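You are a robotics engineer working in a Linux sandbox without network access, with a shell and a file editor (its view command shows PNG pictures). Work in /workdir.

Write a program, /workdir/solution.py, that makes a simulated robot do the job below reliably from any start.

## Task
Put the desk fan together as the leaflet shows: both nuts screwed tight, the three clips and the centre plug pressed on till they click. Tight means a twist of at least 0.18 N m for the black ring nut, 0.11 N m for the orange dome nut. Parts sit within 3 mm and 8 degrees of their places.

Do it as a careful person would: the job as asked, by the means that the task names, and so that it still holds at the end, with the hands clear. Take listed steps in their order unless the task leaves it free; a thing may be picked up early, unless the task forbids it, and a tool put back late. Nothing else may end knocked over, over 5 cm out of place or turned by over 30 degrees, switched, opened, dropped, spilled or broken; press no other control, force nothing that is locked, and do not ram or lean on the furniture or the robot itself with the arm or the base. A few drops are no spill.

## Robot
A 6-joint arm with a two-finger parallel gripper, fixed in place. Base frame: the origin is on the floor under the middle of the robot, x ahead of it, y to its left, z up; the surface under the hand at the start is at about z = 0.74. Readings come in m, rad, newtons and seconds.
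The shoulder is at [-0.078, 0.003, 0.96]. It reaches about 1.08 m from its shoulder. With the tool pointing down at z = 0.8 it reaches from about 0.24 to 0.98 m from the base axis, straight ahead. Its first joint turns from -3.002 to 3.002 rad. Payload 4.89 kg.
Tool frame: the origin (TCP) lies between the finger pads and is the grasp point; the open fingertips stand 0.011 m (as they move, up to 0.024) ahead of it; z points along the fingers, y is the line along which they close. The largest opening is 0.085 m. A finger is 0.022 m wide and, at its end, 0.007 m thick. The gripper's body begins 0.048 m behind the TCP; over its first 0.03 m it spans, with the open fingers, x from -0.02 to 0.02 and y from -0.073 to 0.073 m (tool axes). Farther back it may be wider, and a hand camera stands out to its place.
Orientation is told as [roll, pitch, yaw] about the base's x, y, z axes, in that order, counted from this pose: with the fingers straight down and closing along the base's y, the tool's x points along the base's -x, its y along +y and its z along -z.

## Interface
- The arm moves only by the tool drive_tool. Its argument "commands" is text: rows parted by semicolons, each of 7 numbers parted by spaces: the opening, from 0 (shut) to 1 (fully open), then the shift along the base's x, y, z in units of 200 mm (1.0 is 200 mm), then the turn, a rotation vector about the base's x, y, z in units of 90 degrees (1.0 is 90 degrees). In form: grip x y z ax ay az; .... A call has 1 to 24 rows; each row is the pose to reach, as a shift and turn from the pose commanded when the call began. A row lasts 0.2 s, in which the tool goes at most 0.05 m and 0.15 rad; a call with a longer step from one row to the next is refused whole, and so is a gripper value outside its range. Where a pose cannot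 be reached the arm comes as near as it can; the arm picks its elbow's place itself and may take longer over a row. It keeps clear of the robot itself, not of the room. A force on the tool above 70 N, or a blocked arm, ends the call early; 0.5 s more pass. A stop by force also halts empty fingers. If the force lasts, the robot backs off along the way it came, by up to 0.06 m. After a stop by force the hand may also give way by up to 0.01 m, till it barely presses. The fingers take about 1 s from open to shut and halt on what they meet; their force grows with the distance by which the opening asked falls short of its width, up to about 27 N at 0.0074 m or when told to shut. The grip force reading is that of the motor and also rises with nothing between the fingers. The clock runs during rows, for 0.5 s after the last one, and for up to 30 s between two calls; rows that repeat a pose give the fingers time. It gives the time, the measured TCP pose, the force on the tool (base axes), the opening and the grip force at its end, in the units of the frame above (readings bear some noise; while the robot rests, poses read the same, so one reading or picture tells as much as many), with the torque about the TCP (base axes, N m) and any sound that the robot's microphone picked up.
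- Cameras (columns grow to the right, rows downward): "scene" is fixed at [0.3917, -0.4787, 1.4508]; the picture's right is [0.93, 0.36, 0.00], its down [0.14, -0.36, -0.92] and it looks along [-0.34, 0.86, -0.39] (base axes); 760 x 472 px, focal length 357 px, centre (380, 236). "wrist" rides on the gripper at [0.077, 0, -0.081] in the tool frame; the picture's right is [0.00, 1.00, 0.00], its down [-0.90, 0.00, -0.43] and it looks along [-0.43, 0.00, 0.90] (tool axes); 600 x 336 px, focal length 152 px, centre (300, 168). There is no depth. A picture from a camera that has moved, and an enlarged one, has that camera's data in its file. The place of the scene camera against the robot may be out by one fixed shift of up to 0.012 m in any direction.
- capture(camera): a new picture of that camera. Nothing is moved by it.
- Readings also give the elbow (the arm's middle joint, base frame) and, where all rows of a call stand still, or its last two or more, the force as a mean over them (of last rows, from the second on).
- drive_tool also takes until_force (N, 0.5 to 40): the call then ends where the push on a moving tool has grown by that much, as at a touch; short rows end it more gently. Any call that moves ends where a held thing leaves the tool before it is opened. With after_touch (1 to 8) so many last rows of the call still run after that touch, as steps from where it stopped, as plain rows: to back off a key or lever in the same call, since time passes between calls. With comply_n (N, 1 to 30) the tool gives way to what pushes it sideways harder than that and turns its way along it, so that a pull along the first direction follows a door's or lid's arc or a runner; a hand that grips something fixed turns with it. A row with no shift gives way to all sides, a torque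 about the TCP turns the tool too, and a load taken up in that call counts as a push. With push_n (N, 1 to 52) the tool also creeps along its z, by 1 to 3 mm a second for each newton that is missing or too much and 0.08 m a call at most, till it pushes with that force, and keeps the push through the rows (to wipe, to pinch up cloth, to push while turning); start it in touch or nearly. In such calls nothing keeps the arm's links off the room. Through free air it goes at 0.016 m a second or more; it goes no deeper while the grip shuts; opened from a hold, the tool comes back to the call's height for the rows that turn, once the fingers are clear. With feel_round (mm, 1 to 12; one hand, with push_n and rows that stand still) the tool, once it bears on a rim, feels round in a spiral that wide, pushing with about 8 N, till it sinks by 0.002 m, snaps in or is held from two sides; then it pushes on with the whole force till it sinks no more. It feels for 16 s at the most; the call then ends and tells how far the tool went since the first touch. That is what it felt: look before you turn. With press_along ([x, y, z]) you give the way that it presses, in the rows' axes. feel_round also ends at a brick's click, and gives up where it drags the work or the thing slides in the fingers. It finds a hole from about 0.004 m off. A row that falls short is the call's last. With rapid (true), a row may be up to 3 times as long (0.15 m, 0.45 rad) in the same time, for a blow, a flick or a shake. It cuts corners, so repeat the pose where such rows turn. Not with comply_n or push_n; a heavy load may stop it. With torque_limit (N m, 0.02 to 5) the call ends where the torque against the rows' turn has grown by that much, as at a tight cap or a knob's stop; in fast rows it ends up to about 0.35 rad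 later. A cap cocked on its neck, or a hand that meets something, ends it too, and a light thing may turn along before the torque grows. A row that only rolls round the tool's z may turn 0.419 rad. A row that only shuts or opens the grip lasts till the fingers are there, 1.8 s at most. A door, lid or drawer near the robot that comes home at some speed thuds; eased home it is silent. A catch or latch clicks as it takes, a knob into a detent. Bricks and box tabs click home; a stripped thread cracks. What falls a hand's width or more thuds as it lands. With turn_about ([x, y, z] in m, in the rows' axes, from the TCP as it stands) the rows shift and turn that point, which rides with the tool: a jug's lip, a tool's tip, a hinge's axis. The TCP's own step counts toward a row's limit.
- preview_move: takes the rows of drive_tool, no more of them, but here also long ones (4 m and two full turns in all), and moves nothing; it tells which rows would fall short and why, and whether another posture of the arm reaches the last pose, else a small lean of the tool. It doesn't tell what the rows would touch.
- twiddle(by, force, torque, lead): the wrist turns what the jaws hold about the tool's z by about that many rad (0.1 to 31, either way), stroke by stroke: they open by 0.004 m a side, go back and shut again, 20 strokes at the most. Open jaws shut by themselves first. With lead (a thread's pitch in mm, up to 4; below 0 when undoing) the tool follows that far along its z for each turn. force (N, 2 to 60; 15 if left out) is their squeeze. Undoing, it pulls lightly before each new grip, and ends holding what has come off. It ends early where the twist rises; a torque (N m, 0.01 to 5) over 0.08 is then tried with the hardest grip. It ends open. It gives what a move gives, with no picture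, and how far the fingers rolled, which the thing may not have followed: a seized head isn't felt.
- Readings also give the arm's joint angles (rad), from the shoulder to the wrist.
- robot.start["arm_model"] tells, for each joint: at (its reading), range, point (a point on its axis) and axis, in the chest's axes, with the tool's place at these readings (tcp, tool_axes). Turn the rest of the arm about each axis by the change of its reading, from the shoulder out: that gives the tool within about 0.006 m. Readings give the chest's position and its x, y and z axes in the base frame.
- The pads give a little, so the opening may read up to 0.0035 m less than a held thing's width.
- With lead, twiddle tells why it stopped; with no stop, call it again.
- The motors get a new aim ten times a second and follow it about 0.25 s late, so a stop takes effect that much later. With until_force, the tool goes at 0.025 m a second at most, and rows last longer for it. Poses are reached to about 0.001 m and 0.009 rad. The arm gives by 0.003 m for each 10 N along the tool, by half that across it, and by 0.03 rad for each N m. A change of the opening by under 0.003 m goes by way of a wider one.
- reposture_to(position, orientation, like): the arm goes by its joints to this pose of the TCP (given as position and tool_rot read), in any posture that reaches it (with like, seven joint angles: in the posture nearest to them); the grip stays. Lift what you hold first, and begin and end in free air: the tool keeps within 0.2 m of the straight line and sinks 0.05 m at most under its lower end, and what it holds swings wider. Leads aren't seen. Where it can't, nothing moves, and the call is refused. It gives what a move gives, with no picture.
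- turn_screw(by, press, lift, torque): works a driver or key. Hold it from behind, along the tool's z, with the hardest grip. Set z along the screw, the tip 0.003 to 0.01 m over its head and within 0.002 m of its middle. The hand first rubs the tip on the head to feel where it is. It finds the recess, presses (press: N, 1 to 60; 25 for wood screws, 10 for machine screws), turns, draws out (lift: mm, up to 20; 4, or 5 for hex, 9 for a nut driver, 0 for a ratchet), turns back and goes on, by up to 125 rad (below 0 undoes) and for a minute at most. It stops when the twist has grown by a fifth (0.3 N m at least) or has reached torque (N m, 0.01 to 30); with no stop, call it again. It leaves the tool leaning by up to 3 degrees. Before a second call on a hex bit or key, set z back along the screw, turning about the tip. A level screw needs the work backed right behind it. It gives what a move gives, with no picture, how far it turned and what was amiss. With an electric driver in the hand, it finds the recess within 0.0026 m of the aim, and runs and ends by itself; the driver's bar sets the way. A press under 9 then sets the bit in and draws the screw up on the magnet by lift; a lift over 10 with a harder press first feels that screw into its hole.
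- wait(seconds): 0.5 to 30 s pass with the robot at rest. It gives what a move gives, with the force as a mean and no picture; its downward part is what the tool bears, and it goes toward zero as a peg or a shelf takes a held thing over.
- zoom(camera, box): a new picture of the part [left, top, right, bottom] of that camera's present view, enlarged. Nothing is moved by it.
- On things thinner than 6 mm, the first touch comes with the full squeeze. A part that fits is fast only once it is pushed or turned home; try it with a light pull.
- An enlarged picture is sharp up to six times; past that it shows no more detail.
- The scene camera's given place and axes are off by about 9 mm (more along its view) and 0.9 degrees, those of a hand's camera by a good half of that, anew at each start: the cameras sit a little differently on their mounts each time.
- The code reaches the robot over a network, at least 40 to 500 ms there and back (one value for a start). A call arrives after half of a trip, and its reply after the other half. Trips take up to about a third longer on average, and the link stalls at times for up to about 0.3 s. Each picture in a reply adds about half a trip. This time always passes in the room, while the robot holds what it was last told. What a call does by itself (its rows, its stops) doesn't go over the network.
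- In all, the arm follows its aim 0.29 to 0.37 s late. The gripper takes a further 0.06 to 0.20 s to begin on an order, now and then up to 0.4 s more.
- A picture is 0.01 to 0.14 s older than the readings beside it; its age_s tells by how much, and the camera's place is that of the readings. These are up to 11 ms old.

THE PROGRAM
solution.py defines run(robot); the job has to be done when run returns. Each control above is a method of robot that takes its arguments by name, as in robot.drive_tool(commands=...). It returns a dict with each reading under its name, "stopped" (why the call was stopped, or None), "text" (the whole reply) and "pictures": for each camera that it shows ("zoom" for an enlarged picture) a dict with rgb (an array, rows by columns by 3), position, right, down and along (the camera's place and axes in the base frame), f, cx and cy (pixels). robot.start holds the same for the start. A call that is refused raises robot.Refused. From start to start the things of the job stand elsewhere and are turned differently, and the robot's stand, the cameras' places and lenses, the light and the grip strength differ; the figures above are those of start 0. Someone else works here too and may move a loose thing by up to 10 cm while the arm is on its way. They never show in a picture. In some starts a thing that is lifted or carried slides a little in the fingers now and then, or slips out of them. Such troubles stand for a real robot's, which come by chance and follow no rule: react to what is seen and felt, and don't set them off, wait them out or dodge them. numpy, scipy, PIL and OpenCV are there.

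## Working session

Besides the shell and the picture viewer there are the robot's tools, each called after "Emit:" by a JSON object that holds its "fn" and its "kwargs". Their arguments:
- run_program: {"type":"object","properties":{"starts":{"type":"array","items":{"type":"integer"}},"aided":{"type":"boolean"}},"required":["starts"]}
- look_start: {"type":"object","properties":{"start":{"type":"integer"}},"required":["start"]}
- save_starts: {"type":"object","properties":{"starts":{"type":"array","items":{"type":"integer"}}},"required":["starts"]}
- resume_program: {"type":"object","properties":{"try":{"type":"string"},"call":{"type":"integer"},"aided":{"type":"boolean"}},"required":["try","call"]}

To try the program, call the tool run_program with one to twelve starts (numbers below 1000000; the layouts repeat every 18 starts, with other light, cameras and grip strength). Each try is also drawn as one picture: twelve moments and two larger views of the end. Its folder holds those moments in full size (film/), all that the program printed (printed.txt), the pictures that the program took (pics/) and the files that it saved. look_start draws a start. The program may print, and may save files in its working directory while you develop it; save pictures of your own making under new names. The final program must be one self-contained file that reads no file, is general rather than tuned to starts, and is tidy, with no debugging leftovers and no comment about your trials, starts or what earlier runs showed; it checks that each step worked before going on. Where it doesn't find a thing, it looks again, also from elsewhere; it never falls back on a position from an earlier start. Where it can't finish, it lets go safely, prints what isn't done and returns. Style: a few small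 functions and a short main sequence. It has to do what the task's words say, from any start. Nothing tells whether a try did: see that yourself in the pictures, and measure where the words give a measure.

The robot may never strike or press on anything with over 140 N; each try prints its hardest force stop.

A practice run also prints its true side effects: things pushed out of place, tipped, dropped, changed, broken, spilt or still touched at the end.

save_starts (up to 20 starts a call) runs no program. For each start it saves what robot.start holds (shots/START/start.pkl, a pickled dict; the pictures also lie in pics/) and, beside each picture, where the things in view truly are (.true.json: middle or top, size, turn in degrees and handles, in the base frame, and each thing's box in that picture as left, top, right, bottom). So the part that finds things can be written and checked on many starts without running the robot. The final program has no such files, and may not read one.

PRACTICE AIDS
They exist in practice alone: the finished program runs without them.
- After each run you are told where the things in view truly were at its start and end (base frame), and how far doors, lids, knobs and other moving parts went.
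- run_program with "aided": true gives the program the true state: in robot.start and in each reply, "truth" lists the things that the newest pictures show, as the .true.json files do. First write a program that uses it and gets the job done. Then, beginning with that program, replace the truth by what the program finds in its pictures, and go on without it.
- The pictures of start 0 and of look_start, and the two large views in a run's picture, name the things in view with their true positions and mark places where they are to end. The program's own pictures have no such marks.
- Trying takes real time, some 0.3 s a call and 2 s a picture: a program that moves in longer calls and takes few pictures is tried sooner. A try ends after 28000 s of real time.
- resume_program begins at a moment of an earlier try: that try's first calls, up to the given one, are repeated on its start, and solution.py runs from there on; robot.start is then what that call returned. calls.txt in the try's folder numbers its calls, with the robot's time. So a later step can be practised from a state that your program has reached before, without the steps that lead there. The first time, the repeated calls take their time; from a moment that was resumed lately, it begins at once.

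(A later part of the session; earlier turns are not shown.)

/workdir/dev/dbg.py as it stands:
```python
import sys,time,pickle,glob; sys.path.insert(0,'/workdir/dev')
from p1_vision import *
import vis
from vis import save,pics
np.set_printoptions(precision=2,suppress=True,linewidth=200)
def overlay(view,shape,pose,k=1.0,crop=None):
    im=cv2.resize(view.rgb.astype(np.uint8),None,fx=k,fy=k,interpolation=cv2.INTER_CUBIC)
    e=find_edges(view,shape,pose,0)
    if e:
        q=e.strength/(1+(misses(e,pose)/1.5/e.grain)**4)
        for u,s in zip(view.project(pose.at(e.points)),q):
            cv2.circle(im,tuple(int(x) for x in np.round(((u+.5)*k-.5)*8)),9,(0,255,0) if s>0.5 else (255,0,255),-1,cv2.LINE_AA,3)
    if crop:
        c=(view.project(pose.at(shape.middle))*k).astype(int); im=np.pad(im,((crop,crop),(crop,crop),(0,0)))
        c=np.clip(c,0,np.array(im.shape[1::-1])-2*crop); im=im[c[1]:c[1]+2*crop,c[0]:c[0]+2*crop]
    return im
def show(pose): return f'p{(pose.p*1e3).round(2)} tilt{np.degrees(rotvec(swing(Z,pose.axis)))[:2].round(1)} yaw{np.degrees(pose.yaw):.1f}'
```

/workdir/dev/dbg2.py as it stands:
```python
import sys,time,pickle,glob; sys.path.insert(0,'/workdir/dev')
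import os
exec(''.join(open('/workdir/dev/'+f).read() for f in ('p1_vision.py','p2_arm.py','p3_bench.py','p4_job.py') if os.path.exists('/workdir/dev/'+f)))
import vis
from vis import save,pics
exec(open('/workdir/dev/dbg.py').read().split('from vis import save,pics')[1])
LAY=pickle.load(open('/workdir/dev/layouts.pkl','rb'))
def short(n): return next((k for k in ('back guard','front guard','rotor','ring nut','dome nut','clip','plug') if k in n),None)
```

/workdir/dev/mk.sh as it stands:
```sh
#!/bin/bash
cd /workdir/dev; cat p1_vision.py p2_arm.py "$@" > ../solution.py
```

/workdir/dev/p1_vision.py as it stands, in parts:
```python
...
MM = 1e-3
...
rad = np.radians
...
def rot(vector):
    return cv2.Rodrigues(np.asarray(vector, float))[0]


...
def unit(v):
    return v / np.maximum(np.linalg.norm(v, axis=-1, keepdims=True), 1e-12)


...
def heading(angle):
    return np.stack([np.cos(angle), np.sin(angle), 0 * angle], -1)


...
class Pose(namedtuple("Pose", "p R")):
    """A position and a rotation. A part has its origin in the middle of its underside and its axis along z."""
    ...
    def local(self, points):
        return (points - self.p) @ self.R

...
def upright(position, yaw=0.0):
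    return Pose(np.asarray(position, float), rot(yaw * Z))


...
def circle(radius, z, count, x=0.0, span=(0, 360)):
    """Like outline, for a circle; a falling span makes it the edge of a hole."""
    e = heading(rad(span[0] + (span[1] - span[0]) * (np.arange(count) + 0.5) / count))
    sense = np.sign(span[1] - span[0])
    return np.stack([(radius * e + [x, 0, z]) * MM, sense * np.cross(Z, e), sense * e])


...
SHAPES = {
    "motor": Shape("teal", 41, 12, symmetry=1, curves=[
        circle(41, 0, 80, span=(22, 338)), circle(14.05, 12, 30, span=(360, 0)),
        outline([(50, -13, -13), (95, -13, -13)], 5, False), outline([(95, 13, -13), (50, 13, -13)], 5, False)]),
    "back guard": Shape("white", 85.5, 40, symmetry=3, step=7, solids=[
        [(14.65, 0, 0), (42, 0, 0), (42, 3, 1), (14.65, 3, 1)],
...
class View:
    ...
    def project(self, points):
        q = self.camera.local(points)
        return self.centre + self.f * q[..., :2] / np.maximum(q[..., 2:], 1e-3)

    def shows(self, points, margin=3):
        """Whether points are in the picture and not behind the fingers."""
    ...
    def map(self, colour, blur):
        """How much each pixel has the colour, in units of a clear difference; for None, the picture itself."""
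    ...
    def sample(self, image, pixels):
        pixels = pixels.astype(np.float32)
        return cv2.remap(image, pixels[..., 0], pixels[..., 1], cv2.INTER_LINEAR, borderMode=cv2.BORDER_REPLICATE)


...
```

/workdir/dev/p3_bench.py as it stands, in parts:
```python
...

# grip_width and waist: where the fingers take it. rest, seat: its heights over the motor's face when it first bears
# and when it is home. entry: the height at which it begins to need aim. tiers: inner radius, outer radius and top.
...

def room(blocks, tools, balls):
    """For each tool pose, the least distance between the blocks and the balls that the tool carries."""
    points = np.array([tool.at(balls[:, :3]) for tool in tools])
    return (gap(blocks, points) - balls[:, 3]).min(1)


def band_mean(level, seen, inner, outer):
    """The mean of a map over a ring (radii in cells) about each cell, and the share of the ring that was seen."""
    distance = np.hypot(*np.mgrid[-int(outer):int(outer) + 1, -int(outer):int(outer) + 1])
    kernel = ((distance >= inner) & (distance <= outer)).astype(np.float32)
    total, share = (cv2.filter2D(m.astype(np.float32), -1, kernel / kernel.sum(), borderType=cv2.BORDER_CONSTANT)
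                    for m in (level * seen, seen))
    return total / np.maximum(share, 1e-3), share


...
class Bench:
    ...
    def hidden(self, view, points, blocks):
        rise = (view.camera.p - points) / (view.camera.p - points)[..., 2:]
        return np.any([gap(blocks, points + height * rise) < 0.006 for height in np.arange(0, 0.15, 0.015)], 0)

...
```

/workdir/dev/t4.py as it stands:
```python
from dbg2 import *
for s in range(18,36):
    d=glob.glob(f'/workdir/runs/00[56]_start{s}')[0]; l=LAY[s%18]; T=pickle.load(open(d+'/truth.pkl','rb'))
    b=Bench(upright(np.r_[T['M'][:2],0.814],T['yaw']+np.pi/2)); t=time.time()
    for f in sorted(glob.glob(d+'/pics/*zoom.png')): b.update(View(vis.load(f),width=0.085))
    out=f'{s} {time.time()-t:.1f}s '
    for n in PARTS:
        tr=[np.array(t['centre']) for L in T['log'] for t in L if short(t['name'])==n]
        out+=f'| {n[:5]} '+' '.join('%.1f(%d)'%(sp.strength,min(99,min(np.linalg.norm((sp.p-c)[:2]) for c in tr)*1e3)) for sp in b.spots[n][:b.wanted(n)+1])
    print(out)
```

View /tmp/m.png

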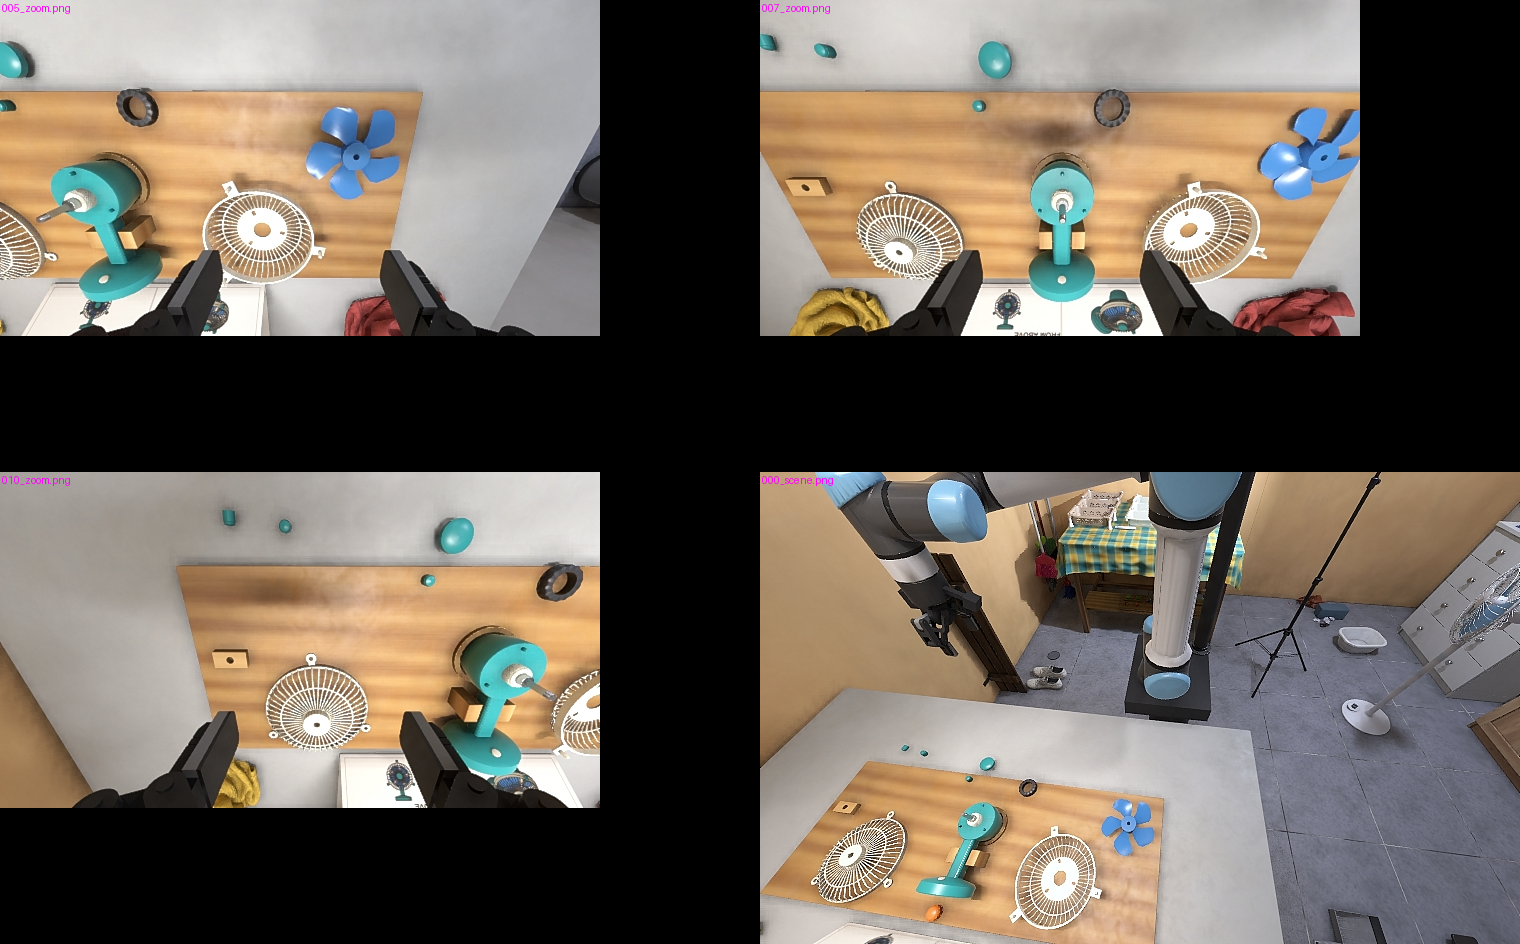

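```bash
cd /workdir/dev
python3 - <<'E'
s=open('p3_bench.py').read()
a=s.index('# grip_width and waist'); b=s.index('def room(')
s=s[:a]+'''# width and waist: where the fingers take a part. Its heights over the motor's face: entry, where it needs aim; rest,
# where it is let go; seat, where it is home. tiers: the rings that it fills (inner and outer radius, bottom, top).
Part = namedtuple("Part", "width waist entry rest seat tiers")
PARTS = {name: Part(*(np.multiply(value, MM) for value in values)) for name, values in {
    "back guard": (3, 31, 14.5, 0, 0, [(0, 55, 0, 6), (55, 75, 3, 18), (75, 86, 15, 40)]),
    "ring nut": (44, 9, 14.5, 11, 3, [(0, 23, 0, 14)]),
    "rotor": (38, 23.5, 59, 24.2, 24.2, [(0, 19, 0, 26), (0, 69, 0, 18)]),
    "dome nut": (28, 7.5, 59, 56.8, 50, [(0, 14, 0, 17)]),
    "front guard": (43, 39.5, 55, 40, 40, [(0, 21.5, 0, 44), (0, 72, 0, 34), (0, 86, 0, 20)]),
    "clip": (14.3, 8.5, 55, 44.6, 44.6, [(0, 7.5, 0, 16)]),
    "plug": (39, 15, 83.5, 74.3, 74.3, [(0, 19.5, 0, 22)])}.items()}
TABLE, BOARD = -0.074, -0.062
STUDS = 0.0965 * heading(rad([0, 120, 240]))

# An obstacle below a pose: a rectangle of half sides hx and hy, grown by outer and hollowed by inner.
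Block = namedtuple("Block", "pose hx hy outer inner depth", defaults=(0, 0, 0, -1, 1))


def box(frame, x, y, top):
    return Block(frame @ upright([np.mean(x), np.mean(y), top]), np.ptp(x) / 2, np.ptp(y) / 2)


def blocks_of(name, pose):
    blocks = [Block(pose @ upright(top * Z), outer=outer, inner=inner or -1, depth=top - bottom)
              for inner, outer, bottom, top in PARTS[name].tiers]
    if name == "back guard":
        blocks += [Block(pose @ upright(stud + 0.055 * Z), outer=0.01, depth=0.02) for stud in STUDS]
    return blocks


def gap(blocks, points):
    """How far each point is from the nearest block; negative inside."""
    nearest = np.full(points.shape[:-1], np.inf)
    for block in blocks:
        x, y, z = np.moveaxis(block.pose.local(points), -1, 0)
        x, y = np.abs(x) - block.hx, np.abs(y) - block.hy
        aside = np.sqrt(np.maximum(x, 0) ** 2 + np.maximum(y, 0) ** 2) + np.minimum(np.maximum(x, y), 0)
        aside, over = np.maximum(aside - block.outer, block.inner - aside), np.maximum(z, -z - block.depth)
        nearest = np.minimum(nearest, np.maximum(np.maximum(aside, over), 0.7 * (aside + over) * (aside * over > 0) - (aside < 0)))
    return nearest


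'''+s[b:]
s=s.replace("np.maximum(np.maximum(aside, over), 0.7 * (aside + over) * (aside * over > 0) - (aside < 0)))","np.maximum(np.maximum(aside, over), 0.7 * (aside + over)))")
a=s.index('def band_mean')
s=s[:a]+'''def hidden(blocks, eye, points):
    """Whether blocks stand between points and an eye above them."""
    rise = (eye - points) / (eye - points)[..., 2:]
    return np.any([gap(blocks, points + height * rise) < 0.004 for height in np.arange(0, 0.14, 0.015)], 0)


CELL = 2.5 * MM
Spot = namedtuple("Spot", "strength p")
# Seen from above: the ring that a thing fills with its colour, and one that it leaves free (radii in millimetres).
RINGS = {"motor": (18, 38, 50, 66), "back guard": (22, 38, 52, 76), "ring nut": (14, 22, 29, 37),
         "rotor": (0, 58, 76, 90), "dome nut": (0, 11, 21, 29), "front guard": (26, 74, 98, 118),
         "clip": (0, 5, 14, 20), "plug": (0, 16, 28, 36)}


def grid_about(point, reach):
    x, y = np.mgrid[-reach:reach:CELL, -reach:reach:CELL]
    return point + np.stack([x, y, 0 * x], -1)


def ring_sum(image, inner, outer):
    cells = int(outer * MM / CELL)
    distance = np.hypot(*np.mgrid[-cells:cells + 1, -cells:cells + 1]) * CELL / MM
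    kernel = ((distance >= inner) & (distance <= outer)).astype(np.float32)
    return cv2.filter2D(image.astype(np.float32), -1, kernel / kernel.sum(), borderType=cv2.BORDER_CONSTANT) + 1e-4


def shrunk(image, cells):
    return cv2.erode(image.astype(np.float32), np.ones((2 * cells + 1,) * 2, np.uint8))


def find_spots(view, name, grid, seen):
    """The places on a grid of points where the picture looks like the thing, and the cells where that could be told."""
    level = view.sample(view.map(SHAPES[name].colour, 0.6), view.project(grid))
    if name == "back guard":
        level = shrunk(level, 2)
    if name == "front guard":
        level = 5 * np.abs(level - cv2.GaussianBlur(level, (0, 0), 1.6))
    (inside, filled), (outside, free, square) = ([ring_sum(seen * level ** power, *radii) for power in range(count)]
                                                 for radii, count in ((RINGS[name][:2], 2), (RINGS[name][2:], 3)))
    told = (inside > (0.65 if RINGS[name][1] > 50 else 0.9)) & (outside > 0.4)
    patchy = np.sqrt(np.abs(square / outside - (free / outside) ** 2))
    heat, spots = told * (filled / inside - free / outside - 0.5 * patchy), []
    while len(spots) < 6 and heat.max() > 0.25:
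        row, column = np.unravel_index(heat.argmax(), heat.shape)
        spots.append(Spot(heat[row, column], grid[row, column]))
        cv2.circle(heat, (int(column), int(row)), int(2.2 * SHAPES[name].radius / CELL), 0, -1)
    return spots, told


class Bench:
    """The board, the fan as far as it is built, and where loose parts were last seen.

    The frames of board and fan have their origin in the middle of the motor's face and x toward the fan's foot.
    """

    def __init__(self, fan):
        self.board = self.fan = fan
        self.built, self.spots = [], {name: [] for name in PARTS}

    def floor(self):
        return [box(self.board, (-2, 2), (-2, 2), TABLE), box(self.board, (-0.125, 0.195), (-0.44, 0.44), BOARD)]

    def body(self):
        discs = [Block(self.board @ upright(top * Z), outer=radius)
                 for radius, top in ((0.054, -0.05), (0.045, 0), (0.014, 0.015), (0.005, 0.059))]
        return discs + [box(self.board, (0.04, 0.115), (-0.04, 0.04), -0.008),
                        box(self.board, (0.115, 0.143), (-0.053, 0.053), 0.043)]

    def backdrop(self):
        """The leaflet, the cloths beside it and the wall."""
        return [Block(self.board @ Pose(np.array([0.312, 0, 0.059]), rot(rad(-54) * Y)), 0.165, 0.21),
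                box(self.board, (0.21, 0.5), (0.22, 0.8), -0.01), box(self.board, (0.21, 0.5), (-0.8, -0.22), -0.01),
                box(self.board, (0.41, 2), (-2, 2), 0.9)]

    def mounted(self):
        return [block for part in self.built for block in blocks_of(*part)]

    def fixed(self):
        wooden_block = box(self.board, (-0.016, 0.016), (-0.4, -0.36), BOARD + 0.013)
        return self.body() + self.backdrop() + self.mounted() + [wooden_block]

    def wanted(self, name):
        return (3 if name == "clip" else 1) - [built for built, _ in self.built].count(name)

    def loose(self, but, near):
        """The loose parts as obstacles, without the one of that name which is nearest to a point."""
        blocks = []
        for name in PARTS:
            spots = sorted(self.spots[name][:self.wanted(name)], key=lambda spot: np.linalg.norm(spot.p - near))
            for spot in spots[name == but:]:
                blocks += blocks_of(name, upright(self.ground(spot.p) + 3 * MM * Z))
        return blocks

    def ground(self, points):
        """The points, brought down on to the table or the board."""
        low = points * [1, 1, 0] + (self.board.p[2] + TABLE) * Z
        return low + (BOARD - TABLE) * (gap(self.floor()[1:], low) < 0)[..., None] * Z

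    def update(self, view):
        """Replaces the spots in the part of the bench that a wide picture shows well."""
        eye = view.camera.p
        ground = self.ground(grid_about(eye, 1.2 * (eye - self.board.p - BOARD * Z)[2]))
        seen = (unit(eye - ground)[..., 2] > 0.64) & view.shows(ground + 0.01 * Z)
        seen &= gap(self.backdrop(), ground) > 0.005
        seen[seen] = ~hidden(self.body(), eye, ground[seen] + 0.01 * Z)
        for name in filter(self.wanted, ("plug", *list(PARTS)[:-1])):
            grid = ground + min(SHAPES[name].height / 2, 0.005 if name == "back guard" else 1) * Z
            spots, told = find_spots(view, name, grid, shrunk(seen, 1))
            covered = grid[shrunk(told & ~self.shaded(eye, grid), 5) > 0][:, :2]
            kept = [s for s in self.spots[name] if not (np.abs(covered - s.p[:2]).max(1) < CELL).any()]
            self.spots[name] = self.distinct(name, spots, kept)

    def shaded(self, eye, grid):
        """Whether the mounted guard may cover points."""
        level = grid + (eye - grid) * (self.fan.p[2] + 0.03 - grid[..., 2:]) / (eye - grid)[..., 2:]
        return bool(self.built) & (np.linalg.norm((level - self.fan.p)[..., :2], axis=-1) < 0.11)

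    def distinct(self, name, new, old):
        """The spots, strongest first, without those that repeat another or are some other thing of that colour."""
        rival = {"clip": "plug", "front guard": "back guard"}.get(name)
        taken = [(pose.p, other) for other, pose in self.built if other in (name, rival)]
        taken += [(spot.p, rival) for spot in self.spots[rival][:self.wanted(rival)]] if rival else []
        kept = []
        for spot in new + old:
            if all(np.linalg.norm((spot.p - p)[:2]) > SHAPES[other].radius + 0.007 for p, other in taken):
                kept.append(spot)
                taken.append((spot.p, name))
        return sorted(kept, key=lambda spot: -spot.strength)
'''
open('p3_bench.py','w').write(s)
E
python3 t4.py
```

```text
18 2.6s | back  2.7(9) 1.3(99)| ring  2.7(3) 0.6(99)| rotor 0.3(61)| dome  3.8(1) 1.1(99)| front 1.6(17) 1.0(99)| clip 2.1(1) 2.1(1) 2.0(6)| plug 2.2(2) 0.5(99)
19 2.5s | back  1.5(99) 1.2(11)| ring  2.4(10) 0.9(99)| rotor 1.8(12)| dome  2.9(7) 0.8(99)| front 1.5(99) 1.5(7)| clip 2.2(5) 2.1(7) 2.1(8)| plug 2.3(9) 0.4(99)
20 2.9s | back  2.4(5) 1.5(99)| ring  2.4(10) 0.9(99)| rotor 1.7(16)| dome  2.9(8) 1.1(99)| front 1.9(18) 0.9(99)| clip 2.3(6) 2.2(5) 2.1(5)| plug 2.3(8) 0.4(99)
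21 2.2s | back  2.5(3) 1.4(99)| ring  3.0(6) 0.6(99)| rotor 1.8(4)| dome  2.5(0) 0.9(99)| front 1.2(25) 0.9(99)| clip 2.1(0) 2.0(0) 1.9(0)| plug 2.3(0) 0.3(99)
22 2.2s | back  2.5(4) 1.1(99)| ring  0.9(29) 0.7(99)| rotor 0.6(43)| dome  3.2(2) 0.6(99)| front 1.5(13) 0.5(99)| clip 2.3(1) 2.2(3) 2.1(2) 0.4(99)| plug 2.2(3) 0.8(99)
23 2.2s | back  1.7(11) 1.4(99)| ring  2.7(9) 0.9(99)| rotor 1.7(17)| dome  2.5(3) 1.0(99)| front 1.9(11) 1.3(99)| clip 2.3(22) 2.2(6) 2.2(5)| plug 2.2(10) 0.6(99)
24 2.1s | back  2.6(22) 1.3(99)| ring  2.7(15) 0.7(99)| rotor 1.5(12)| dome  2.9(5) 1.5(99)| front 1.8(18) 1.0(99)| clip 2.1(2) 2.0(8) 2.0(12) 0.4(99)| plug 2.2(13) 0.4(99)
25 2.1s | back  2.7(2) 1.2(99)| ring  2.5(9) 0.9(99)| rotor 0.4(70)| dome  2.6(11) 1.1(99)| front 1.4(12) 0.6(99)| clip 2.3(5) 2.3(7) 2.1(6)| plug 2.3(6) 0.7(99)
26 2.1s | back  2.7(7) 1.3(99)| ring  2.8(10) 0.8(99)| rotor 1.1(48)| dome  2.2(9) 1.1(99)| front 1.5(27) 0.9(99)| clip 2.2(4) 2.2(3) 1.9(6) 0.4(99)| plug 2.2(4) 0.6(99)
27 2.2s | back  2.5(1) 1.2(99)| ring  2.7(4) 0.6(99)| rotor 0.4(62)| dome  1.9(11) 0.8(99)| front 1.9(18) 1.0(99)| clip 2.1(2) 2.1(2) 2.0(3) 0.5(99)| plug 2.2(2) 0.5(99)
28 2.5s | back  3.3(11) 1.4(99)| ring  2.3(11) 1.1(99)| rotor 1.6(10)| dome  2.2(7) 1.2(99)| front 1.7(21) 0.8(99)| clip 2.2(9) 2.2(17) 2.1(15) 1.0(99)| plug 2.2(8) 0.5(99)
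29 2.1s | back  2.2(9) 1.0(99)| ring  2.8(12) 0.6(99)| rotor 1.7(11)| dome  3.0(6) 0.5(99)| front 1.1(23) 0.8(99)| clip 2.3(1) 2.3(2) 2.2(3) 0.5(99)| plug 2.3(3) 0.5(99)
30 2.4s | back  2.3(4) 1.1(99)| ring  3.0(8) 0.7(99)| rotor 1.7(7)| dome  0.8(99) 0.6(99)| front 1.6(12) 0.8(99)| clip 2.3(3) 2.3(3) 2.1(3)| plug 2.3(3) 0.6(99)
31 2.2s | back  2.8(8) 1.8(99)| ring  2.5(5) 1.1(99)| rotor 1.6(9)| dome  2.4(3) 0.8(99)| front 1.2(17) 0.8(99)| clip 2.2(9) 2.1(5) 2.1(10) 0.4(99)| plug 2.2(4) 0.7(99)
32 2.4s | back  2.8(10) 1.0(99)| ring  2.3(5) 0.6(99)| rotor 1.7(12)| dome  3.5(5) 0.7(99)| front 1.3(12) 1.0(99)| clip 2.2(7) 2.2(7) 2.2(8) 0.4(99)| plug 2.3(7) 0.7(99)
33 2.6s | back  2.5(9) 0.9(99)| ring  2.5(13) 0.8(99)| rotor 1.7(12)| dome  3.5(5) 0.8(99)| front 1.6(19) 0.7(99)| clip 2.3(7) 2.2(6) 2.0(4) 0.4(99)| plug 2.2(10) 0.5(99)
34 2.6s | back  2.0(7) 0.9(99)| ring  1.9(2) 0.5(99)| rotor 1.6(5)| dome  2.5(1) 0.8(99)| front 0.8(99) 0.7(25)| clip 2.2(1) 2.1(6) 1.8(1) 0.3(99)| plug 2.3(0) 0.5(99)
35 2.7s | back  2.5(9) 1.3(99)| ring  1.3(16) 0.8(99)| rotor 1.6(14)| dome  1.5(14) 1.3(99)| front 1.8(21) 0.8(99)| clip 2.2(11) 2.0(13) 1.9(6) 0.3(99)| plug 2.3(10) 0.4(99)
```

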